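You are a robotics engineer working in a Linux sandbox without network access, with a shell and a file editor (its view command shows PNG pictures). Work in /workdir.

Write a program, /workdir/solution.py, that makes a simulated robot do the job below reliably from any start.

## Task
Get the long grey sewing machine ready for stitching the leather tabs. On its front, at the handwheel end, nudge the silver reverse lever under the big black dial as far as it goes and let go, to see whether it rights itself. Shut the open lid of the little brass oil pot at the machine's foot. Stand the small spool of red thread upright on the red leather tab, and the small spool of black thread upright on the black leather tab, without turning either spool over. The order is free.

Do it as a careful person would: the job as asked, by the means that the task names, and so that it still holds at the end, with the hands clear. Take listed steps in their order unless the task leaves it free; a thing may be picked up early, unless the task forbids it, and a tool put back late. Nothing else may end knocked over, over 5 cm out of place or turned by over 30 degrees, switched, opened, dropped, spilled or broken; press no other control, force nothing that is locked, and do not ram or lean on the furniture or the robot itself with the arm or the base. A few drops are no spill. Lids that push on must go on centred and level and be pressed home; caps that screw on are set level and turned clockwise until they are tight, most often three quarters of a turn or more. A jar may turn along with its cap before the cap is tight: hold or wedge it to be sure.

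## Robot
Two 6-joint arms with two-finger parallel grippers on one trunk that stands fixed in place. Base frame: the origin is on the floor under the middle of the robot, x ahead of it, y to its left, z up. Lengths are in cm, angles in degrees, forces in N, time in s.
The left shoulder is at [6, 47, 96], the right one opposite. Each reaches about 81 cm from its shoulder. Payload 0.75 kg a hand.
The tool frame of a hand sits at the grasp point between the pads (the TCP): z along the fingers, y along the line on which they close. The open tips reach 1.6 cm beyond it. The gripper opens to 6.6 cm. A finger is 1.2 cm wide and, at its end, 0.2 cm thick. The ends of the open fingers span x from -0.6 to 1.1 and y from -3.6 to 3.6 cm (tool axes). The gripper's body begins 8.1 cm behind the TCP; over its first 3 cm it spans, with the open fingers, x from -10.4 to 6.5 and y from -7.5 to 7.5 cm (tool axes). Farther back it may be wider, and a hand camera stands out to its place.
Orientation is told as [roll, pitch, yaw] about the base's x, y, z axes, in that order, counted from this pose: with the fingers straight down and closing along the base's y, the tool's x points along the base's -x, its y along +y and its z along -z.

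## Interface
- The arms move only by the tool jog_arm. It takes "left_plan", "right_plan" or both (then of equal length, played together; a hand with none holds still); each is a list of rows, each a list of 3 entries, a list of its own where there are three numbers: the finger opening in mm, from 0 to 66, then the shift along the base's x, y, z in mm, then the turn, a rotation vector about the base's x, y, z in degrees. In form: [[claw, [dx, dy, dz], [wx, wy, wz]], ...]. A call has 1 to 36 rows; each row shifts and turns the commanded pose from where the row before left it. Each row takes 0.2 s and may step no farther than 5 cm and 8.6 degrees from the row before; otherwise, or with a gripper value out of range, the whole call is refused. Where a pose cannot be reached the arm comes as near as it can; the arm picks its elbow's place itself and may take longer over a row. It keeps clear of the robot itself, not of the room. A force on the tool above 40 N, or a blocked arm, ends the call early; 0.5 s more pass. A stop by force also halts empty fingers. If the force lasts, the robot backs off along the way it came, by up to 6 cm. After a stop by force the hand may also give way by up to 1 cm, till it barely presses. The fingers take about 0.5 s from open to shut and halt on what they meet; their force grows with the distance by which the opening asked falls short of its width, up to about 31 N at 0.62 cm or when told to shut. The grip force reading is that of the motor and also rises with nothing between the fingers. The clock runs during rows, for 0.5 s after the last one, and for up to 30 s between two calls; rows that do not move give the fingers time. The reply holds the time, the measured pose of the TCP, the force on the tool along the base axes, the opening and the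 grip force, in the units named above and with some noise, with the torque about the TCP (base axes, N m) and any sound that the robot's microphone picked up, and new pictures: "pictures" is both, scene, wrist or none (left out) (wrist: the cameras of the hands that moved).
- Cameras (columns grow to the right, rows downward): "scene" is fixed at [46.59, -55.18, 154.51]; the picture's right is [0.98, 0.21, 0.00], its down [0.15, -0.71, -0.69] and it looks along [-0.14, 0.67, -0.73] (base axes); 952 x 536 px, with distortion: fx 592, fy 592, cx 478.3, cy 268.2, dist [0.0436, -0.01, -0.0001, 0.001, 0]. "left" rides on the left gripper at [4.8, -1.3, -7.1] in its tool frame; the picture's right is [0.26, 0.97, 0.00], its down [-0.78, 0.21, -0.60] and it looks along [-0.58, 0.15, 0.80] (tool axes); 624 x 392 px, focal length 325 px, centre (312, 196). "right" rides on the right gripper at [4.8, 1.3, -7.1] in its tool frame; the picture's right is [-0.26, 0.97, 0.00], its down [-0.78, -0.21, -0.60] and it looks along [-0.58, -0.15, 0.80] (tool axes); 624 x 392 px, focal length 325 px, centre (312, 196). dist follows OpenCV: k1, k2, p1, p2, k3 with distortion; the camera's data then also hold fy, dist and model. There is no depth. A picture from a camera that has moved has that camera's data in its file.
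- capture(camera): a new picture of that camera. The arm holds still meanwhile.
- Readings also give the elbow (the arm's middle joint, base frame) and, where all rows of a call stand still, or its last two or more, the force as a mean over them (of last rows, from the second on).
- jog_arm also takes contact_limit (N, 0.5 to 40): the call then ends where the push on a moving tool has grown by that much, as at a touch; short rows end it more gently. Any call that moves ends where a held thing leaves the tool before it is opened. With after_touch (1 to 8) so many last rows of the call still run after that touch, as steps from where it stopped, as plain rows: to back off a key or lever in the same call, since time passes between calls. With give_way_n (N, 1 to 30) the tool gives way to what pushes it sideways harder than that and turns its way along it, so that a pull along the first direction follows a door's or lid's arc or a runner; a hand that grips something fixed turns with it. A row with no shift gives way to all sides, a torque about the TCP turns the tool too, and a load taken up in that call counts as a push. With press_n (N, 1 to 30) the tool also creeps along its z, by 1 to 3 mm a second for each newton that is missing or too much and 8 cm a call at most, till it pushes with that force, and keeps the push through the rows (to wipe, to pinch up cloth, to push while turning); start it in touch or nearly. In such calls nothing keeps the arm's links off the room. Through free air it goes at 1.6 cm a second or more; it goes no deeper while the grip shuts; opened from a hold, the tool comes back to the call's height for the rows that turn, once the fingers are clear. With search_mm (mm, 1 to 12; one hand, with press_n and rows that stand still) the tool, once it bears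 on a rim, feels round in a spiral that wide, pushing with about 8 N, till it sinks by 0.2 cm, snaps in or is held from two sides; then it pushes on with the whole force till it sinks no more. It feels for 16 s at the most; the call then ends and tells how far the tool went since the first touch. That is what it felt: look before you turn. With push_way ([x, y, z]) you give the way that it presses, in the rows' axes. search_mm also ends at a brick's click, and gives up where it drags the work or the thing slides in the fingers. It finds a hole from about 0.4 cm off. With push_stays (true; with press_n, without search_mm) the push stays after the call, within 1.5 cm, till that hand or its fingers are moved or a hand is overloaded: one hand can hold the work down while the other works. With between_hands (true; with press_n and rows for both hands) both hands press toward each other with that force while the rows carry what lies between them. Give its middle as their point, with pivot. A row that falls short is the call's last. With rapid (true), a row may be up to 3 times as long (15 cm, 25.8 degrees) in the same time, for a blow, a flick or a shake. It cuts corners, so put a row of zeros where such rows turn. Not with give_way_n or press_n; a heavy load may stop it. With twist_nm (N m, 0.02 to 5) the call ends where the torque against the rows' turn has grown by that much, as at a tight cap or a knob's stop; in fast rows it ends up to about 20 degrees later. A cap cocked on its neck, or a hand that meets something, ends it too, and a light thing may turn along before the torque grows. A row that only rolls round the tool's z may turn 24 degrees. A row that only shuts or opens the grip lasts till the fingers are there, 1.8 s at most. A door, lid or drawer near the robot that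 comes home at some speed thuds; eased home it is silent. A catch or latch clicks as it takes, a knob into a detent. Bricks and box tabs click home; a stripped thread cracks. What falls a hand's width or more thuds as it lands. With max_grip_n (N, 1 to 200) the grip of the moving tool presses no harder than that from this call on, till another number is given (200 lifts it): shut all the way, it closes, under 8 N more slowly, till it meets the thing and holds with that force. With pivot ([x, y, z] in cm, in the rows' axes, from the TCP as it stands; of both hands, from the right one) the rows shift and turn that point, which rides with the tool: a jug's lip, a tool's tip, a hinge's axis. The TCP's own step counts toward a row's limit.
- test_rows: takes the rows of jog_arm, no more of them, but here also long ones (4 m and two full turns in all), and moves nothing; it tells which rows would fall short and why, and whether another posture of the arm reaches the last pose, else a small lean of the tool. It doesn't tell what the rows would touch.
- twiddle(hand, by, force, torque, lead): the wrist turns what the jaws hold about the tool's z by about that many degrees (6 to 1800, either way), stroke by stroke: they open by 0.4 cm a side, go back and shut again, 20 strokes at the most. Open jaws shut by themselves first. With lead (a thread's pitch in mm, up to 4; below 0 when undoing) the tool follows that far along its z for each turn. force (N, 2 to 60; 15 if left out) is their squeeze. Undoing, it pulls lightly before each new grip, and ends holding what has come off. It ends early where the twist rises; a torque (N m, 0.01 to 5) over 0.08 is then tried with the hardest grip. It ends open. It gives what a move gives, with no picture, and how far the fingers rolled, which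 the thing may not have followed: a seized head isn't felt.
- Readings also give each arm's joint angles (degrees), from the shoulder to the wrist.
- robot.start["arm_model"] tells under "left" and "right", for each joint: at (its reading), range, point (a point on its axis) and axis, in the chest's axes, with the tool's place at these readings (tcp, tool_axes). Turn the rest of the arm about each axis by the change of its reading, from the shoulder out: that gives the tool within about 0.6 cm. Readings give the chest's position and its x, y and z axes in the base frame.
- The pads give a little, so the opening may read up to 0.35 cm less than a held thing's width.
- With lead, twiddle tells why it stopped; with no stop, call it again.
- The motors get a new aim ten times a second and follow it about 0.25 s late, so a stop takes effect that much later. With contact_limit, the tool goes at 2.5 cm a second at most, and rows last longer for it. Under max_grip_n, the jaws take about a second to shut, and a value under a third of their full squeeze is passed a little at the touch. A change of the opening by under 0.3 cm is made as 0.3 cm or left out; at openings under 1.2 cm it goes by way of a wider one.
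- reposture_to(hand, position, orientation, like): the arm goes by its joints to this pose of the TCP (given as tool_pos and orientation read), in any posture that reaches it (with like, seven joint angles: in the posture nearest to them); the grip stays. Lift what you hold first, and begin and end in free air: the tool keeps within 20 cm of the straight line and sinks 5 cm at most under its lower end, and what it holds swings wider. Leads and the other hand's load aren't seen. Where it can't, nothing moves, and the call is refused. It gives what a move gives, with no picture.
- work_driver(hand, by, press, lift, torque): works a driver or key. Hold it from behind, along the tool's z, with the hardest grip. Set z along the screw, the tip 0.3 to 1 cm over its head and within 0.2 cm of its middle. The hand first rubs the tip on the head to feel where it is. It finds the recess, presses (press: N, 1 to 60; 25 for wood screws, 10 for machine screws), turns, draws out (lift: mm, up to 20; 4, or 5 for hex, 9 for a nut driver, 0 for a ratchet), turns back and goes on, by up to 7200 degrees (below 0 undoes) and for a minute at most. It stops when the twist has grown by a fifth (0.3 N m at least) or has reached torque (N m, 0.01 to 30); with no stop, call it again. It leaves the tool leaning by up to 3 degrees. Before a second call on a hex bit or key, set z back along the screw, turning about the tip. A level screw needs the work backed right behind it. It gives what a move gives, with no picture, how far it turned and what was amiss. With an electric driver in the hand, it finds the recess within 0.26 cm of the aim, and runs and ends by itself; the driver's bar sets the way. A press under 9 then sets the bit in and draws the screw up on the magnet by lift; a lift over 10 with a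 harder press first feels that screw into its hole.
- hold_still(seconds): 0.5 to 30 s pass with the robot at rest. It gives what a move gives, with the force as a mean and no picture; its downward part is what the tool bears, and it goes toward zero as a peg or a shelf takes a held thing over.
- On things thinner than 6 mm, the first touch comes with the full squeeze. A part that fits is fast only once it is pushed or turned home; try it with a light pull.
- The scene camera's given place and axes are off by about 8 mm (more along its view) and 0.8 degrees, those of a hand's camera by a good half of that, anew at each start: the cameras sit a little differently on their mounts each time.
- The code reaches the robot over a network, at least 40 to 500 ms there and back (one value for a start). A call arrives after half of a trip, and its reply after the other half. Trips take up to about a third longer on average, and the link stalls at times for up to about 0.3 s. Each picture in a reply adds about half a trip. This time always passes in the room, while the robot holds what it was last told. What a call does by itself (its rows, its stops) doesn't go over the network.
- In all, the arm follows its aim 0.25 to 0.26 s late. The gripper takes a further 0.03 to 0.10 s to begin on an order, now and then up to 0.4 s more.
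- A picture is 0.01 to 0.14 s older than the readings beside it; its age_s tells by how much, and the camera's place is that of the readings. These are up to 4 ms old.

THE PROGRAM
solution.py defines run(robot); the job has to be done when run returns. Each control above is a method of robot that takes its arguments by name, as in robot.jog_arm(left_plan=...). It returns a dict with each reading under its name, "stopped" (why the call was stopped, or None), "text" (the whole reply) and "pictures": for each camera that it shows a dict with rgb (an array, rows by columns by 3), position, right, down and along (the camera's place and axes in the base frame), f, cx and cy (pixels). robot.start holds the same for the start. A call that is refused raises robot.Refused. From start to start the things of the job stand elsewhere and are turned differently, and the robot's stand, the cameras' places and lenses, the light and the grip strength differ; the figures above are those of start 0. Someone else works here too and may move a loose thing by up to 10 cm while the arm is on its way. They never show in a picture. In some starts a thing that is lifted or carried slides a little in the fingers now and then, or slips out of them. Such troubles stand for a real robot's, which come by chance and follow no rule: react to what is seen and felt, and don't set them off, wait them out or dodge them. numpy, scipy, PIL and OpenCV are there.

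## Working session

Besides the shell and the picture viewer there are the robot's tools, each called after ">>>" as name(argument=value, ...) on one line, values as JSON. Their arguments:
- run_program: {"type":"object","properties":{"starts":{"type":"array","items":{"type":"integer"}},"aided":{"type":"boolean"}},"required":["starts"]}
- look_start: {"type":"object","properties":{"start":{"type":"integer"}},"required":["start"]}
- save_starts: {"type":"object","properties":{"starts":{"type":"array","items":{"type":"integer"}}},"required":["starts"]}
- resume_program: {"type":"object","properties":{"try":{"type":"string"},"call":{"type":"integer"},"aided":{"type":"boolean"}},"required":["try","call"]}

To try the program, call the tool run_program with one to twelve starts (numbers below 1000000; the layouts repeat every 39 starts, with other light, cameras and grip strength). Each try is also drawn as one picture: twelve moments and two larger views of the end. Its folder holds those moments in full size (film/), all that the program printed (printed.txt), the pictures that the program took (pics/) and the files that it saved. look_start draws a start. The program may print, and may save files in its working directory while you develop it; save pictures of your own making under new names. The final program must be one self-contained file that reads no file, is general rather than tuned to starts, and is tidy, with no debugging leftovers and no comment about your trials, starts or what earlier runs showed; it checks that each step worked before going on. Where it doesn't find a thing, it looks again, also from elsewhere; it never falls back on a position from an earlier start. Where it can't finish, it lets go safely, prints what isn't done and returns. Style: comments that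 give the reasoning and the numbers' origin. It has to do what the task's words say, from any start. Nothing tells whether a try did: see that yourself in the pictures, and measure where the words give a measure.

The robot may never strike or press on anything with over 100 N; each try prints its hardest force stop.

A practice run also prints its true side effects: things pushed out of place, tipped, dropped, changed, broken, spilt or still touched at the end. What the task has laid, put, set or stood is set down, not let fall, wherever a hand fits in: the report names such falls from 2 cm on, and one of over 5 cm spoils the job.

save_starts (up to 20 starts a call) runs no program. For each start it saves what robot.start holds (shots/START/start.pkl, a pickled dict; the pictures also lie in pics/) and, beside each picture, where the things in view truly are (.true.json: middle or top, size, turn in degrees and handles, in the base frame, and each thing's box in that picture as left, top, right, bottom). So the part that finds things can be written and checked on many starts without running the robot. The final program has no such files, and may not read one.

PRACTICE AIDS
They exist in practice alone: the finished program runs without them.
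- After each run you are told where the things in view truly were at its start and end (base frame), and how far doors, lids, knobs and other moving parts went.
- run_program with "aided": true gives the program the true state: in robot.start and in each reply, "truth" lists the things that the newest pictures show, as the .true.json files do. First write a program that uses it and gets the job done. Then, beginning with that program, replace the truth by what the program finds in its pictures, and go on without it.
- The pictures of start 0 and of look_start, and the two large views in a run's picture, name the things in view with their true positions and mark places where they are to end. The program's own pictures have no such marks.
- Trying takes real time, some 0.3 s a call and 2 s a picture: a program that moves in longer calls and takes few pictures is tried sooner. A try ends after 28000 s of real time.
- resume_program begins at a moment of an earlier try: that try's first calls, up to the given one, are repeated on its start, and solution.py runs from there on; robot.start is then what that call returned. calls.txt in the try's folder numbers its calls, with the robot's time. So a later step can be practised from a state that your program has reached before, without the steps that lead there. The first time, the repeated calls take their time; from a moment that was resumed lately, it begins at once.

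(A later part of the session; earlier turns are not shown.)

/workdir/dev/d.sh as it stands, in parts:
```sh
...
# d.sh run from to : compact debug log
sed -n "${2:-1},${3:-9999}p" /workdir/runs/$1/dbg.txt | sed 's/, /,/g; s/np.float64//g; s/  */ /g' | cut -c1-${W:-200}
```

>>> run_program(starts=[15,16,17,19,21,22,23,24,25], aided=true)

```text
start 15: the program ran to its end; ended at 159 s after 116 calls; force stops 0; side effects: none; picture: runs/012_start15/film.png
truly, at the start (base frame, cm): reverse lever middle [52.8, 17.5, 87.1], turned to -0.0 degrees (shut 0.0, open 22.0); oil reservoir lid middle [53.3, 10.1, 91.2], turned to 110.0 degrees (shut 0.0, open 110.0); thread spool middle [50.5, -10.9, 84.1], turned 77.0 degrees; leather tab middle [42.4, -15.1, 82.1], turned 153.0 degrees; thread spool middle [40.2, -4.9, 84.1], turned -42.0 degrees; leather tab middle [32.0, 7.0, 82.3], turned -180.0 degrees; stitch length dial middle [54.8, 17.5, 92.5], turned to 60.0 degrees (shut 0.0, open 120.0); handwheel middle [61.2, -1.2, 98.4], turned to 0.0 degrees (shut 0.0, open 360.0); winder tension knob middle [64.6, 23.5, 107.7], turned to 90.0 degrees (shut 0.0, open 180.0); thin cord middle [54.2, 23.7, 82.8]; thin cord middle [54.1, 24.8, 83.0]; thin cord middle [54.3, 23.8, 82.7]; thin cord middle [54.1, 24.2, 82.7]; thin cord middle [54.6, 22.8, 82.5]; thin cord middle [54.4, 22.9, 82.3]; thin cord middle [54.3, 23.6, 82.5]
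truly, at the end (base frame, cm): reverse lever middle [52.8, 17.5, 87.1], turned to -0.0 degrees (shut 0.0, open 22.0); oil reservoir lid middle [53.3, 6.5, 88.6], turned to -0.0 degrees (shut 0.0, open 110.0); thread spool middle [42.8, -14.7, 84.4], turned 79.0 degrees; leather tab middle [42.4, -15.1, 82.1], turned 153.0 degrees; thread spool middle [31.8, 7.0, 84.6], turned -26.0 degrees; leather tab middle [32.0, 7.1, 82.3], turned 180.0 degrees; wound bobbin middle [62.2, 32.9, 105.0], turned 90.0 degrees; bobbin winder latch middle [63.7, 35.0, 105.0], turned to 0.0 degrees (shut 0.0, open 46.0); thin cord middle [53.2, 29.4, 82.7]; thin cord middle [53.2, 29.5, 82.4]; thin cord middle [53.4, 29.1, 82.7]; thin cord middle [53.3, 29.1, 82.4]; winder tension knob middle [64.6, 23.5, 107.7], turned to 90.0 degrees (shut 0.0, open 180.0); thin cord middle [53.3, 28.7, 82.2]; thin cord middle [53.5, 28.8, 82.4]; thin cord middle [53.5, 27.7, 82.6]
truly, parts that move: reverse lever turns from 0 (shut) to 22 (open) degrees: -0 at the start, -0 to 22 on the way, -0 at the end; oil reservoir lid turns from 0 (shut) to 110 (open) degrees: 110 at the start, -0 to 110 on the way, -0 at the end; stitch length dial turns from 0 (shut) to 120 (open) degrees: 60 at the start, 60 to 60 on the way, 60 at the end; handwheel turns from 0 (shut) to 360 (open) degrees: 0 at the start, 0 to 0 on the way, 0 at the end; winder tension knob turns from 0 (shut) to 180 (open) degrees: 90 at the start, 90 to 90 on the way, 90 at the end; machine power switch turns from -12 (shut) to 12 (open) degrees: -12 at the start, -12 to -12 on the way, -12 at the end; bobbin winder latch turns from 0 (shut) to 46 (open) degrees: 0 at the start, 0 to 0 on the way, 0 at the end; thread tension knob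 turns from 0 (shut) to 240 (open) degrees: 120 at the start, 120 to 120 on the way, 120 at the end
The reverse lever went to its stop and was let go; it righted itself.
The oil pot is shut.
Both spools stand on their tabs.
The machine is ready.

start 16: the program ran to its end; ended at 171 s after 117 calls; force stops 0; side effects: none; picture: runs/012_start16/film.png
truly, at the start (base frame, cm): reverse lever middle [52.8, 17.5, 87.1], turned to -0.0 degrees (shut 0.0, open 22.0); oil reservoir lid middle [53.3, 10.1, 91.2], turned to 110.0 degrees (shut 0.0, open 110.0); thread spool middle [50.3, -19.6, 84.1], turned 126.0 degrees; leather tab middle [38.6, -17.1, 82.1], turned 30.0 degrees; thread spool middle [35.0, -1.8, 84.1], turned 72.0 degrees; leather tab middle [32.0, 7.0, 82.3], turned -180.0 degrees; thread take-up lever middle [56.4, 77.1, 100.9], turned to 0.0 degrees (shut 0.0, open 45.0); thread tension knob middle [55.6, 73.6, 96.7], turned to 120.0 degrees (shut 0.0, open 240.0); loose elastic cord middle [44.6, 64.2, 82.2]; loose elastic cord middle [44.4, 59.5, 82.1]; handwheel middle [61.2, -1.2, 98.4], turned to 0.0 degrees (shut 0.0, open 360.0); presser foot middle [63.1, 81.6, 85.8], slid to 0.79 (shut 0.0, open 1.1); bobbin slide plate middle [60.4, 85.0, 82.1], slid to 0.0 (shut 0.0, open 5.0); stitch length dial middle [54.8, 17.5, 92.5], turned to 60.0 degrees (shut 0.0, open 120.0)
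truly, at the end (base frame, cm): reverse lever middle [52.8, 17.5, 87.1], turned to -0.0 degrees (shut 0.0, open 22.0); oil reservoir lid middle [53.3, 6.5, 88.6], turned to -0.0 degrees (shut 0.0, open 110.0); thread spool middle [38.6, -17.0, 84.4], turned 137.0 degrees; leather tab middle [38.6, -17.1, 82.1], turned 30.0 degrees; thread spool middle [31.7, 7.2, 84.6], turned 80.0 degrees; leather tab middle [32.1, 7.1, 82.3], turned 180.0 degrees; wound bobbin middle [62.2, 32.9, 105.0], turned 90.0 degrees; bobbin winder latch middle [63.7, 35.0, 105.0], turned to 0.0 degrees (shut 0.0, open 46.0); thin cord middle [53.2, 29.4, 82.7]; thin cord middle [53.3, 29.4, 82.4]; thin cord middle [53.4, 29.1, 82.7]; thin cord middle [53.3, 29.1, 82.4]; winder tension knob middle [64.6, 23.4, 107.7], turned to 90.0 degrees (shut 0.0, open 180.0); thin cord middle [53.3, 28.7, 82.2]; thin cord middle [53.5, 28.7, 82.4]; thin cord middle [53.6, 27.7, 82.6]
truly, parts that move: reverse lever turns from 0 (shut) to 22 (open) degrees: -0 at the start, -0 to 22 on the way, -0 at the end; oil reservoir lid turns from 0 (shut) to 110 (open) degrees: 110 at the start, -0 to 110 on the way, -0 at the end; thread take-up lever turns from 0 (shut) to 45 (open) degrees: 0 at the start, 0 to 0 on the way, 0 at the end; thread tension knob turns from 0 (shut) to 240 (open) degrees: 120 at the start, 120 to 120 on the way, 120 at the end; handwheel turns from 0 (shut) to 360 (open) degrees: 0 at the start, 0 to 0 on the way, 0 at the end; presser foot slides from 0 (shut) to 11 (open) mm: 7.9 at the start, 7.9 to 7.9 on the way, 7.9 at the end; bobbin slide plate slides from 0 (shut) to 50 (open) mm: 0 at the start, 0 to 0 on the way, 0 at the end; stitch length dial turns from 0 (shut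) to 120 (open) degrees: 60 at the start, 60 to 60 on the way, 60 at the end
The reverse lever went to its stop and was let go; it righted itself.
The oil pot is shut.
Both spools stand on their tabs.
The machine is ready.

start 17: the program ran to its end; ended at 179 s after 119 calls; force stops 0; side effects: none; picture: runs/012_start17/film.png
truly, at the start (base frame, cm): reverse lever middle [52.8, 17.5, 87.1], turned to -0.0 degrees (shut 0.0, open 22.0); oil reservoir lid middle [53.3, 10.1, 91.2], turned to 110.0 degrees (shut 0.0, open 110.0); thread spool middle [48.7, -17.9, 84.1], turned 46.0 degrees; leather tab middle [39.7, -20.9, 82.1], turned 99.0 degrees; thread spool middle [48.4, -5.4, 84.1], turned 159.0 degrees; leather tab middle [32.0, 7.0, 82.3], turned -180.0 degrees; stitch length dial middle [54.8, 17.5, 92.5], turned to 60.0 degrees (shut 0.0, open 120.0); winder tension knob middle [64.6, 23.5, 107.7], turned to 90.0 degrees (shut 0.0, open 180.0); thin cord middle [54.2, 23.7, 82.8]; thin cord middle [54.1, 24.8, 83.0]; thin cord middle [53.9, 25.5, 82.9]; thin cord middle [54.1, 24.2, 82.7]; thin cord middle [53.8, 25.1, 82.7]; thin cord middle [54.3, 23.8, 82.7]; thin cord middle [53.6, 26.2, 82.8]; thin cord middle [53.7, 26.5, 82.9]
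truly, at the end (base frame, cm): reverse lever middle [52.8, 17.5, 87.1], turned to -0.0 degrees (shut 0.0, open 22.0); oil reservoir lid middle [53.3, 6.5, 88.6], turned to -0.0 degrees (shut 0.0, open 110.0); thread spool middle [40.1, -20.6, 84.4], turned 50.0 degrees; leather tab middle [39.7, -20.9, 82.1], turned 99.0 degrees; thread spool middle [32.0, 6.9, 84.6], turned -179.0 degrees; leather tab middle [32.1, 7.1, 82.3], turned 179.0 degrees; thin cord middle [53.2, 29.4, 82.7]; thin cord middle [53.2, 29.5, 82.4]; thin cord middle [53.4, 29.1, 82.7]; thin cord middle [53.3, 29.1, 82.4]; winder tension knob middle [64.6, 23.5, 107.7], turned to 90.0 degrees (shut 0.0, open 180.0); thin cord middle [53.3, 28.7, 82.2]; thin cord middle [53.5, 28.8, 82.4]; thin cord middle [53.5, 27.7, 82.6]; thin cord middle [53.6, 27.8, 82.5]; thin cord middle [53.6, 27.5, 82.3]
truly, parts that move: reverse lever turns from 0 (shut) to 22 (open) degrees: -0 at the start, -0 to 22 on the way, -0 at the end; oil reservoir lid turns from 0 (shut) to 110 (open) degrees: 110 at the start, -0 to 110 on the way, -0 at the end; stitch length dial turns from 0 (shut) to 120 (open) degrees: 60 at the start, 60 to 60 on the way, 60 at the end; winder tension knob turns from 0 (shut) to 180 (open) degrees: 90 at the start, 90 to 90 on the way, 90 at the end; handwheel turns from 0 (shut) to 360 (open) degrees: 0 at the start, 0 to 0 on the way, 0 at the end; machine power switch turns from -12 (shut) to 12 (open) degrees: -12 at the start, -12 to -12 on the way, -12 at the end; bobbin winder latch turns from 0 (shut) to 46 (open) degrees: 0 at the start, 0 to 0 on the way, 0 at the end; thread tension knob turns from 0 (shut) to 240 (open) degrees: 120 at the start, 120 to 120 on the way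, 120 at the end
The reverse lever went to its stop and was let go; it righted itself.
The oil pot is shut.
Both spools stand on their tabs.
The machine is ready.

start 19: the program ran to its end; ended at 171 s after 120 calls; force stops 0; side effects: none; picture: runs/012_start19/film.png
truly, at the start (base frame, cm): reverse lever middle [52.8, 22.5, 87.1], turned to -0.0 degrees (shut 0.0, open 22.0); oil reservoir lid middle [53.3, 15.1, 91.2], turned to 110.0 degrees (shut 0.0, open 110.0); thread spool middle [32.9, -5.6, 84.1], turned 25.0 degrees; leather tab middle [34.9, -14.6, 82.1], turned -81.0 degrees; thread spool middle [35.8, 2.8, 84.1], turned 176.0 degrees; leather tab middle [32.0, 12.0, 82.3], turned -180.0 degrees; stitch length dial middle [54.8, 22.5, 92.5], turned to 60.0 degrees (shut 0.0, open 120.0); wound bobbin middle [62.2, 37.9, 105.0], turned 90.0 degrees; winder tension knob middle [64.6, 28.4, 107.7], turned to 90.0 degrees (shut 0.0, open 180.0); bobbin winder latch middle [63.7, 40.0, 105.0], turned to 0.0 degrees (shut 0.0, open 46.0); thin cord middle [54.1, 29.8, 83.0]; thin cord middle [53.7, 31.5, 82.9]; thin cord middle [53.7, 31.1, 82.8]; thin cord middle [53.9, 30.4, 82.9]; thin cord middle [54.2, 28.7, 82.8]; thin cord middle [53.8, 30.1, 82.7]
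truly, at the end (base frame, cm): reverse lever middle [52.8, 22.5, 87.1], turned to -0.0 degrees (shut 0.0, open 22.0); oil reservoir lid middle [53.3, 11.5, 88.6], turned to -0.0 degrees (shut 0.0, open 110.0); leather tab middle [34.9, -14.6, 82.1], turned -81.0 degrees; thread spool middle [32.0, 12.2, 84.6], turned -173.0 degrees; leather tab middle [32.0, 12.0, 82.3], turned 180.0 degrees; wound bobbin middle [62.2, 37.9, 105.0], turned 90.0 degrees; bobbin winder latch middle [63.7, 40.0, 105.0], turned to 0.0 degrees (shut 0.0, open 46.0); loose elastic cord middle [44.4, 64.5, 82.1]; thin cord middle [53.2, 34.4, 82.7]; winder tension knob middle [64.6, 28.4, 107.7], turned to 90.0 degrees (shut 0.0, open 180.0); thin cord middle [53.4, 34.1, 82.7]; thin cord middle [53.3, 34.4, 82.4]; thin cord middle [53.3, 34.1, 82.4]; stitch length dial middle [54.8, 22.5, 92.5], turned to 60.0 degrees (shut 0.0, open 120.0); loose elastic cord middle [44.6, 69.2, 82.2]; thin cord middle [53.3, 33.7, 82.2]
truly, parts that move: reverse lever turns from 0 (shut) to 22 (open) degrees: -0 at the start, -0 to 22 on the way, -0 at the end; oil reservoir lid turns from 0 (shut) to 110 (open) degrees: 110 at the start, -0 to 110 on the way, -0 at the end; stitch length dial turns from 0 (shut) to 120 (open) degrees: 60 at the start, 60 to 60 on the way, 60 at the end; winder tension knob turns from 0 (shut) to 180 (open) degrees: 90 at the start, 90 to 90 on the way, 90 at the end; bobbin winder latch turns from 0 (shut) to 46 (open) degrees: 0 at the start, 0 to 0 on the way, 0 at the end; handwheel turns from 0 (shut) to 360 (open) degrees: 0 at the start, 0 to 0 on the way, 0 at the end; machine power switch turns from -12 (shut) to 12 (open) degrees: -12 at the start, -12 to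 -12 on the way, -12 at the end
The reverse lever went to its stop and was let go; it righted itself.
The oil pot is shut.
Both spools stand on their tabs.
The machine is ready.

start 21: the program ran to its end; ended at 169 s after 119 calls; force stops 0; side effects: none; picture: runs/012_start21/film.png
truly, at the start (base frame, cm): reverse lever middle [52.8, 17.5, 87.1], turned to -0.0 degrees (shut 0.0, open 22.0); oil reservoir lid middle [53.3, 10.1, 91.2], turned to 110.0 degrees (shut 0.0, open 110.0); thread spool middle [40.7, -21.0, 84.1], turned -69.0 degrees; leather tab middle [34.2, -19.3, 82.1], turned 18.0 degrees; thread spool middle [41.3, -14.1, 84.1], turned 128.0 degrees; leather tab middle [32.0, 7.0, 82.3], turned -180.0 degrees; stitch length dial middle [54.8, 17.5, 92.5], turned to 60.0 degrees (shut 0.0, open 120.0); winder tension knob middle [64.6, 23.4, 107.7], turned to 90.0 degrees (shut 0.0, open 180.0); wound bobbin middle [62.2, 32.9, 105.0], turned 90.0 degrees; thin cord middle [54.2, 23.7, 82.8]; thin cord middle [54.1, 24.8, 83.0]; thin cord middle [53.9, 25.4, 82.9]; thin cord middle [54.1, 24.2, 82.7]; thin cord middle [53.8, 25.1, 82.7]; thin cord middle [53.7, 26.1, 82.8]; thin cord middle [54.3, 23.8, 82.7]
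truly, at the end (base frame, cm): reverse lever middle [52.8, 17.5, 87.1], turned to -0.0 degrees (shut 0.0, open 22.0); oil reservoir lid middle [53.3, 6.5, 88.6], turned to -0.0 degrees (shut 0.0, open 110.0); thread spool middle [34.5, -19.3, 84.4], turned -72.0 degrees; leather tab middle [34.2, -19.3, 82.1], turned 18.0 degrees; thread spool middle [31.9, 6.9, 84.6], turned 150.0 degrees; leather tab middle [32.1, 7.1, 82.3], turned 179.0 degrees; loose elastic cord middle [44.4, 59.5, 82.1]; wound bobbin middle [62.2, 32.9, 105.0], turned 90.0 degrees; bobbin winder latch middle [63.7, 35.0, 105.0], turned to 0.0 degrees (shut 0.0, open 46.0); loose elastic cord middle [44.6, 64.2, 82.2]; thread tension knob middle [55.6, 73.6, 96.7], turned to 120.0 degrees (shut 0.0, open 240.0); thin cord middle [53.2, 29.4, 82.7]; thin cord middle [53.3, 29.4, 82.4]; thin cord middle [53.4, 29.1, 82.7]; thin cord middle [53.3, 29.1, 82.4]; thin cord middle [53.3, 28.7, 82.2]
truly, parts that move: reverse lever turns from 0 (shut) to 22 (open) degrees: -0 at the start, -0 to 22 on the way, -0 at the end; oil reservoir lid turns from 0 (shut) to 110 (open) degrees: 110 at the start, -0 to 110 on the way, -0 at the end; stitch length dial turns from 0 (shut) to 120 (open) degrees: 60 at the start, 60 to 60 on the way, 60 at the end; winder tension knob turns from 0 (shut) to 180 (open) degrees: 90 at the start, 90 to 90 on the way, 90 at the end; bobbin winder latch turns from 0 (shut) to 46 (open) degrees: 0 at the start, 0 to 0 on the way, 0 at the end; handwheel turns from 0 (shut) to 360 (open) degrees: 0 at the start, 0 to 0 on the way, 0 at the end; machine power switch turns from -12 (shut) to 12 (open) degrees: -12 at the start, -12 to -12 on the way, -12 at the end; thread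 tension knob turns from 0 (shut) to 240 (open) degrees: 120 at the start, 120 to 120 on the way, 120 at the end
The reverse lever went to its stop and was let go; it righted itself.
The oil pot is shut.
Both spools stand on their tabs.
The machine is ready.

start 22: the program ran to its end; ended at 251 s after 131 calls; force stops 0; side effects: none; picture: runs/012_start22/film.png
truly, at the start (base frame, cm): reverse lever middle [52.8, 17.5, 87.1], turned to -0.0 degrees (shut 0.0, open 22.0); oil reservoir lid middle [53.3, 10.1, 91.2], turned to 110.0 degrees (shut 0.0, open 110.0); thread spool middle [45.5, -21.7, 84.1], turned 94.0 degrees; leather tab middle [45.5, -12.8, 82.1], turned 19.0 degrees; thread spool middle [44.9, 6.8, 84.1], turned -109.0 degrees; leather tab middle [32.0, 7.0, 82.3], turned -180.0 degrees; stitch length dial middle [54.8, 17.5, 92.5], turned to 60.0 degrees (shut 0.0, open 120.0); winder tension knob middle [64.6, 23.4, 107.7], turned to 90.0 degrees (shut 0.0, open 180.0); wound bobbin middle [62.2, 32.9, 105.0], turned 90.0 degrees; thin cord middle [54.2, 23.7, 82.8]; thin cord middle [54.1, 24.8, 83.0]; handwheel middle [61.2, -1.2, 98.4], turned to 0.0 degrees (shut 0.0, open 360.0); thin cord middle [53.9, 25.4, 82.9]; thin cord middle [53.8, 25.1, 82.7]; thin cord middle [54.1, 24.2, 82.7]; thin cord middle [53.7, 26.1, 82.8]
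truly, at the end (base frame, cm): reverse lever middle [52.8, 17.5, 87.1], turned to -0.0 degrees (shut 0.0, open 22.0); oil reservoir lid middle [53.3, 6.5, 88.6], turned to -0.0 degrees (shut 0.0, open 110.0); thread spool middle [45.7, -12.7, 84.4], turned 108.0 degrees; leather tab middle [45.5, -12.8, 82.1], turned 19.0 degrees; thread spool middle [32.5, 7.1, 84.6], turned -133.0 degrees; leather tab middle [32.2, 7.0, 82.3], turned 179.0 degrees; loose elastic cord middle [44.4, 59.5, 82.1]; wound bobbin middle [62.2, 32.9, 105.0], turned 90.0 degrees; bobbin winder latch middle [63.7, 35.0, 105.0], turned to 0.0 degrees (shut 0.0, open 46.0); loose elastic cord middle [44.6, 64.2, 82.2]; thin cord middle [53.2, 29.4, 82.7]; thin cord middle [53.3, 29.4, 82.4]; thin cord middle [53.4, 29.1, 82.7]; thin cord middle [53.3, 29.1, 82.4]; winder tension knob middle [64.6, 23.4, 107.7], turned to 90.0 degrees (shut 0.0, open 180.0); thin cord middle [53.3, 28.7, 82.2]
truly, parts that move: reverse lever turns from 0 (shut) to 22 (open) degrees: -0 at the start, -0 to 22 on the way, -0 at the end; oil reservoir lid turns from 0 (shut) to 110 (open) degrees: 110 at the start, -0 to 110 on the way, -0 at the end; stitch length dial turns from 0 (shut) to 120 (open) degrees: 60 at the start, 60 to 60 on the way, 60 at the end; winder tension knob turns from 0 (shut) to 180 (open) degrees: 90 at the start, 90 to 90 on the way, 90 at the end; handwheel turns from 0 (shut) to 360 (open) degrees: 0 at the start, 0 to 0 on the way, 0 at the end; bobbin winder latch turns from 0 (shut) to 46 (open) degrees: 0 at the start, 0 to 0 on the way, 0 at the end; machine power switch turns from -12 (shut) to 12 (open) degrees: -12 at the start, -12 to -12 on the way, -12 at the end;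 thread tension knob turns from 0 (shut) to 240 (open) degrees: 120 at the start, 120 to 120 on the way, 120 at the end
The reverse lever went to its stop and was let go; it righted itself.
The oil pot is shut.
Trouble: the red spool is not where it was.
Both spools stand on their tabs.
The machine is ready.

start 23: the program ran to its end; ended at 210 s after 123 calls; force stops 0; side effects: none; picture: runs/012_start23/film.png
truly, at the start (base frame, cm): reverse lever middle [52.8, 7.5, 87.1], turned to -0.0 degrees (shut 0.0, open 22.0); oil reservoir lid middle [53.3, 0.1, 91.2], turned to 110.0 degrees (shut 0.0, open 110.0); thread spool middle [42.7, -29.3, 84.1], turned -95.0 degrees; leather tab middle [35.8, -18.1, 82.1], turned -38.0 degrees; thread spool middle [45.0, -9.5, 84.1], turned -50.0 degrees; leather tab middle [32.0, -3.0, 82.3], turned -180.0 degrees; stitch length dial middle [54.8, 7.5, 92.5], turned to 60.0 degrees (shut 0.0, open 120.0); handwheel middle [61.2, -11.2, 98.4], turned to 0.0 degrees (shut 0.0, open 360.0); winder tension knob middle [64.6, 13.4, 107.7], turned to 90.0 degrees (shut 0.0, open 180.0); wound bobbin middle [62.2, 22.9, 105.0], turned 90.0 degrees; thin cord middle [54.2, 13.7, 82.8]; thin cord middle [54.1, 14.8, 83.0]; thin cord middle [53.9, 15.4, 82.9]; thin cord middle [53.8, 15.1, 82.7]; thin cord middle [54.1, 14.2, 82.7]; thin cord middle [53.7, 16.1, 82.8]
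truly, at the end (base frame, cm): reverse lever middle [52.8, 7.5, 87.1], turned to -0.0 degrees (shut 0.0, open 22.0); oil reservoir lid middle [53.3, -3.5, 88.6], turned to -0.0 degrees (shut 0.0, open 110.0); thread spool middle [35.9, -17.9, 84.4], turned -77.0 degrees; leather tab middle [35.8, -18.1, 82.1], turned -38.0 degrees; thread spool middle [31.7, -2.8, 84.6], turned -33.0 degrees; leather tab middle [32.0, -2.9, 82.3], turned -179.0 degrees; thread tension knob middle [55.6, 63.6, 96.7], turned to 120.0 degrees (shut 0.0, open 240.0); thread take-up lever middle [56.4, 67.1, 100.9], turned to 0.0 degrees (shut 0.0, open 45.0); foot pressure screw middle [61.9, 70.2, 106.7], turned to 120.0 degrees (shut 0.0, open 240.0); wound bobbin middle [62.2, 22.9, 105.0], turned 90.0 degrees; bobbin winder latch middle [63.7, 25.0, 105.0], turned to 0.0 degrees (shut 0.0, open 46.0)
truly, parts that move: reverse lever turns from 0 (shut) to 22 (open) degrees: -0 at the start, -0 to 22 on the way, -0 at the end; oil reservoir lid turns from 0 (shut) to 110 (open) degrees: 110 at the start, -0 to 110 on the way, -0 at the end; stitch length dial turns from 0 (shut) to 120 (open) degrees: 60 at the start, 60 to 60 on the way, 60 at the end; handwheel turns from 0 (shut) to 360 (open) degrees: 0 at the start, 0 to 0 on the way, 0 at the end; winder tension knob turns from 0 (shut) to 180 (open) degrees: 90 at the start, 90 to 90 on the way, 90 at the end; bobbin winder latch turns from 0 (shut) to 46 (open) degrees: 0 at the start, 0 to 0 on the way, 0 at the end; machine power switch turns from -12 (shut) to 12 (open) degrees: -12 at the start, -12 to -12 on the way, -12 at the end; thread tension knob turns from 0 (shut) to 240 (open) degrees: 120 at the start, 120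 to 120 on the way, 120 at the end
The reverse lever went to its stop and was let go; it righted itself.
The oil pot is shut.
Both spools stand on their tabs.
The machine is ready.

start 24: the program ran to its end; ended at 214 s after 121 calls; force stops 0; side effects: none; picture: runs/012_start24/film.png
truly, at the start (base frame, cm): reverse lever middle [52.8, 12.5, 87.1], turned to -0.0 degrees (shut 0.0, open 22.0); oil reservoir lid middle [53.3, 5.1, 91.2], turned to 110.0 degrees (shut 0.0, open 110.0); thread spool middle [38.1, -27.2, 84.1], turned -51.0 degrees; leather tab middle [34.4, -10.6, 82.1], turned -35.0 degrees; thread spool middle [51.9, -12.9, 84.1], turned -33.0 degrees; leather tab middle [32.0, 2.0, 82.3], turned -180.0 degrees; thread take-up lever middle [56.4, 72.1, 100.9], turned to 0.0 degrees (shut 0.0, open 45.0); thread tension knob middle [55.6, 68.6, 96.7], turned to 120.0 degrees (shut 0.0, open 240.0); loose elastic cord middle [44.6, 59.2, 82.2]; loose elastic cord middle [44.4, 54.6, 82.1]; handwheel middle [61.2, -6.2, 98.4], turned to 0.0 degrees (shut 0.0, open 360.0); stitch length dial middle [54.8, 12.5, 92.5], turned to 60.0 degrees (shut 0.0, open 120.0)
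truly, at the end (base frame, cm): reverse lever middle [52.8, 12.5, 87.1], turned to -0.0 degrees (shut 0.0, open 22.0); oil reservoir lid middle [53.3, 1.5, 88.6], turned to -0.0 degrees (shut 0.0, open 110.0); thread spool middle [34.9, -10.7, 84.4], turned -30.0 degrees; leather tab middle [34.4, -10.6, 82.1], turned -35.0 degrees; thread spool middle [31.9, 1.4, 84.6], turned -10.0 degrees; leather tab middle [32.1, 2.0, 82.3], turned 179.0 degrees; loose elastic cord middle [44.4, 54.6, 82.1]; loose elastic cord middle [44.6, 59.2, 82.2]; thread tension knob middle [55.6, 68.6, 96.7], turned to 120.0 degrees (shut 0.0, open 240.0); thread take-up lever middle [56.4, 72.1, 100.9], turned to 0.0 degrees (shut 0.0, open 45.0); wound bobbin middle [62.2, 27.9, 105.0], turned 90.0 degrees; bobbin winder latch middle [63.7, 30.0, 105.0], turned to 0.0 degrees (shut 0.0, open 46.0); thin cord middle [53.2, 24.4, 82.7]; thin cord middle [53.3, 24.5, 82.4]; thin cord middle [53.4, 24.1, 82.7]; thin cord middle [53.3, 24.1, 82.4]
truly, parts that move: reverse lever turns from 0 (shut) to 22 (open) degrees: -0 at the start, -0 to 22 on the way, -0 at the end; oil reservoir lid turns from 0 (shut) to 110 (open) degrees: 110 at the start, -0 to 110 on the way, -0 at the end; thread take-up lever turns from 0 (shut) to 45 (open) degrees: 0 at the start, 0 to 0 on the way, 0 at the end; thread tension knob turns from 0 (shut) to 240 (open) degrees: 120 at the start, 120 to 120 on the way, 120 at the end; handwheel turns from 0 (shut) to 360 (open) degrees: 0 at the start, 0 to 0 on the way, 0 at the end; stitch length dial turns from 0 (shut) to 120 (open) degrees: 60 at the start, 60 to 60 on the way, 60 at the end; bobbin winder latch turns from 0 (shut) to 46 (open) degrees: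 0 at the start, 0 to 0 on the way, 0 at the end; winder tension knob turns from 0 (shut) to 180 (open) degrees: 90 at the start, 90 to 90 on the way, 90 at the end
The reverse lever went to its stop and was let go; it righted itself.
The oil pot is shut.
Both spools stand on their tabs.
The machine is ready.

start 25: the program ran to its end; ended at 165 s after 119 calls; force stops 0; side effects: none; picture: runs/012_start25/film.png
truly, at the start (base frame, cm): reverse lever middle [57.8, 12.5, 87.1], turned to -0.0 degrees (shut 0.0, open 22.0); oil reservoir lid middle [58.3, 5.1, 91.2], turned to 110.0 degrees (shut 0.0, open 110.0); thread spool middle [58.0, -21.9, 84.1], turned -41.0 degrees; leather tab middle [43.8, -7.5, 82.1], turned -79.0 degrees; thread spool middle [53.2, -10.9, 84.1], turned 27.0 degrees; leather tab middle [37.0, 2.0, 82.3], turned -180.0 degrees; stitch length dial middle [59.8, 12.5, 92.5], turned to 60.0 degrees (shut 0.0, open 120.0); wound bobbin middle [67.2, 27.9, 105.0], turned 90.0 degrees; winder tension knob middle [69.6, 18.4, 107.7], turned to 90.0 degrees (shut 0.0, open 180.0); thin cord middle [58.7, 21.1, 82.8]; thin cord middle [58.7, 21.5, 82.9]; thin cord middle [59.1, 19.8, 83.0]; thin cord middle [58.9, 20.4, 82.9]; thin cord middle [58.8, 20.1, 82.7]; thin cord middle [59.2, 18.7, 82.8]; thin cord middle [58.6, 20.6, 82.5]
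truly, at the end (base frame, cm): reverse lever middle [57.8, 12.5, 87.1], turned to -0.0 degrees (shut 0.0, open 22.0); oil reservoir lid middle [58.3, 1.5, 88.6], turned to -0.0 degrees (shut 0.0, open 110.0); thread spool middle [43.4, -7.3, 84.4], turned -20.0 degrees; leather tab middle [43.8, -7.5, 82.1], turned -79.0 degrees; thread spool middle [36.9, 2.2, 84.6], turned 18.0 degrees; leather tab middle [37.0, 2.1, 82.3], turned -180.0 degrees; wound bobbin middle [67.2, 27.9, 105.0], turned 90.0 degrees; bobbin winder latch middle [68.7, 30.0, 105.0], turned to 0.0 degrees (shut 0.0, open 46.0)
truly, parts that move: reverse lever turns from 0 (shut) to 22 (open) degrees: -0 at the start, -0 to 22 on the way, -0 at the end; oil reservoir lid turns from 0 (shut) to 110 (open) degrees: 110 at the start, -0 to 110 on the way, -0 at the end; stitch length dial turns from 0 (shut) to 120 (open) degrees: 60 at the start, 60 to 60 on the way, 60 at the end; winder tension knob turns from 0 (shut) to 180 (open) degrees: 90 at the start, 90 to 90 on the way, 90 at the end; bobbin winder latch turns from 0 (shut) to 46 (open) degrees: 0 at the start, 0 to 0 on the way, 0 at the end; handwheel turns from 0 (shut) to 360 (open) degrees: 0 at the start, 0 to 0 on the way, 0 at the end; machine power switch turns from -12 (shut) to 12 (open) degrees: -12 at the start, -12 to -12 on the way, -12 at the end
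The reverse lever went to its stop and was let go; it righted itself.
The oil pot is shut.
Both spools stand on their tabs.
The machine is ready.
```

```bash
cd /workdir && for r in runs/01[0-2]_*; do echo "$r $(grep '^held' $r/dbg.txt | sed 's/, /,/g; s/np.float64//g' | awk '{printf "%s%s | ", $3, $4}')"; done | cut -c1-260; echo; for r in runs/01[0-2]_*; do echo "$r $(grep -o 't[0-9]*\( \|$\)' $r/dbg.txt | tr -d ' ' | sort -u | tr '\n' ' ')"; done
```

```text
runs/010_start1 [1.1,-0.06,2.51][-1.34,-0.97] | [1.11,-0.08,2.53][0.16,0.5] | [1.82,-0.04,2.12][1.22,-0.12] | [1.72,-0.09,2.24][-0.13,-0.43] | 
runs/010_start11 [1.7,-0.04,2.2][-0.85,-1.6] | [1.68,-0.07,2.27][0.01,-1.28] | [1.71,-0.04,2.58][3.66,2.19] | [1.63,-0.02,2.3][1.56,-0.44] | 
runs/010_start12 [2.21,0.0,2.38][-3.33,-3.69] | [2.14,-0.02,2.4][-1.94,-4.28] | 
runs/010_start2 [1.11,-0.02,2.61][-1.2,-1.09] | [1.09,-0.05,2.64][0.57,-0.44] | [1.2,-0.02,2.57][-1.13,-1.24] | [0.99,-0.02,2.41][-1.35,-4.42] | 
runs/010_start4 [1.07,-0.07,2.64][-0.9,-0.47] | [1.03,-0.09,2.65][0.7,1.44] | [1.55,-0.1,2.37][-0.9,-0.22] | [1.49,-0.08,2.36][-1.18,-1.92] | 
runs/010_start6 [1.12,-0.13,2.62][-0.98,-0.14] | [1.05,-0.09,2.68][-0.23,0.5] | [1.46,0.02,2.49][0.62,-0.7] | [1.51,-0.01,2.49][2.01,1.08] | 
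runs/011_start12 [1.72,-0.18,2.24][-3.36,-0.86] | [1.71,-0.19,2.22][-2.45,-0.8] | [1.69,-0.08,1.61][-8.74,-3.14] | [1.66,-0.16,2.23][-0.98,-1.46] | 
runs/011_start13 [1.24,-0.15,2.41][-2.36,-1.12] | [1.19,-0.18,2.41][-2.64,-1.87] | [1.21,-0.14,2.37][-1.09,-2.57] | [1.22,-0.17,2.4][-1.53,-1.88] | 
runs/011_start14 [1.1,-0.04,2.48][-0.69,-0.49] | [1.12,-0.0,2.46][0.32,0.65] | [1.83,-0.1,2.32][-1.26,-0.95] | [1.6,0.04,2.17][-0.34,-3.09] | 
runs/011_start3 [1.17,-0.1,2.71][-0.99,-0.02] | [1.15,-0.13,2.64][-1.71,-0.53] | [1.24,-0.07,2.32][-1.42,-1.01] | [1.21,-0.1,2.44][-0.59,-0.59] | 
runs/011_start5 [1.86,-0.12,2.1][-2.18,-1.21] | [1.8,-0.12,2.13][-1.46,-0.88] | [1.7,-0.16,2.07][-2.58,-0.16] | [1.66,-0.12,2.1][-0.61,-2.2] | 
runs/011_start7 [1.08,-0.15,2.48][-1.46,0.77] | [1.06,-0.16,2.45][-0.98,0.83] | [1.12,-0.11,2.64][-1.52,0.01] | [1.09,-0.16,2.71][-0.62,0.23] | 
runs/012_start15 [1.39,-0.12,2.38][-2.27,-0.94] | [1.35,-0.12,2.48][-1.44,-0.78] | [1.57,-0.12,2.15][-4.21,-1.23] | [1.6,-0.12,2.21][-1.96,0.33] | 
runs/012_start16 [1.17,-0.05,2.45][-0.43,-0.75] | [1.11,-0.04,2.46][-0.27,-0.65] | [1.08,-0.02,2.11][-3.21,-3.18] | [1.06,-0.11,2.51][-0.05,-0.26] | 
runs/012_start17 [1.11,-0.09,2.69][-1.57,-0.65] | [1.14,-0.08,2.7][-1.2,-0.46] | [1.62,-0.06,2.22][-2.7,-2.07] | [1.57,-0.06,2.3][-0.72,-1.51] | 
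runs/012_start19 [1.11,-0.13,2.67][-0.55,-0.15] | [1.02,-0.09,2.61][-0.79,-1.04] | [1.68,-0.13,2.4][-1.72,-1.29] | [1.62,-0.11,2.47][-1.85,-2.39] | 
runs/012_start21 [1.1,-0.09,2.7][-0.43,-0.31] | [1.05,-0.09,2.88][1.19,0.93] | [1.05,-0.16,2.64][-1.2,0.05] | [1.01,-0.14,2.81][-0.9,0.29] | 
runs/012_start22 [1.17,0.14,2.71][-1.69,-0.06] | [1.18,0.13,2.71][-0.51,-0.59] | [0.92,-0.15,2.56][-0.93,-0.08] | [0.79,-0.11,2.58][-0.3,0.25] | 
runs/012_start23 [1.2,-0.07,2.43][-1.23,-0.58] | [1.2,-0.14,2.49][-1.22,-1.26] | [1.3,-0.16,2.65][-0.49,-0.36] | [1.24,-0.18,2.71][0.14,0.26] | 
runs/012_start24 [1.21,0.01,2.62][-0.79,-0.85] | [1.17,0.0,2.61][-0.61,-1.52] | [1.94,-0.12,2.16][-3.61,0.43] | [1.94,-0.08,2.11][-1.52,-1.01] | 
runs/012_start25 [1.14,0.01,2.53][-0.41,-1.24] | [1.15,0.01,2.63][0.72,-0.61] | [1.33,-0.09,2.48][-0.44,-1.47] | [1.34,-0.11,2.51][0.03,0.95] | 

runs/010_start1 t t0 t1 t2 t3 t4 
runs/010_start11 t t0 t1 t2 t3 t4 
runs/010_start12 t t0 t1 t2 t3 
runs/010_start2 t t0 t1 t2 t3 t4 t5 
runs/010_start4 t t0 t1 t2 t3 t4 
runs/010_start6 t t0 t1 t2 t3 t4 
runs/011_start12 t t0 t1 t2 t3 t4 
runs/011_start13 t t0 t1 t2 t3 t4 
runs/011_start14 t t0 t1 t2 t3 t4 t5 
runs/011_start3 t t0 t1 t2 t3 t4 t5 
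runs/011_start5 t t0 t1 t2 t3 t4 
runs/011_start7 t t0 t1 t2 t3 
runs/012_start15 t t0 t1 t2 t3 t4 
runs/012_start16 t t0 t1 t2 t3 
runs/012_start17 t t0 t1 t2 t3 
runs/012_start19 t t0 t1 t2 t3 
runs/012_start21 t t0 t1 t2 
runs/012_start22 t t0 t1 t2 t3 t4 
runs/012_start23 t t0 t1 t2 t3 
runs/012_start24 t t0 t1 t2 
runs/012_start25 t t0 t1 t2 t3 t4 
```

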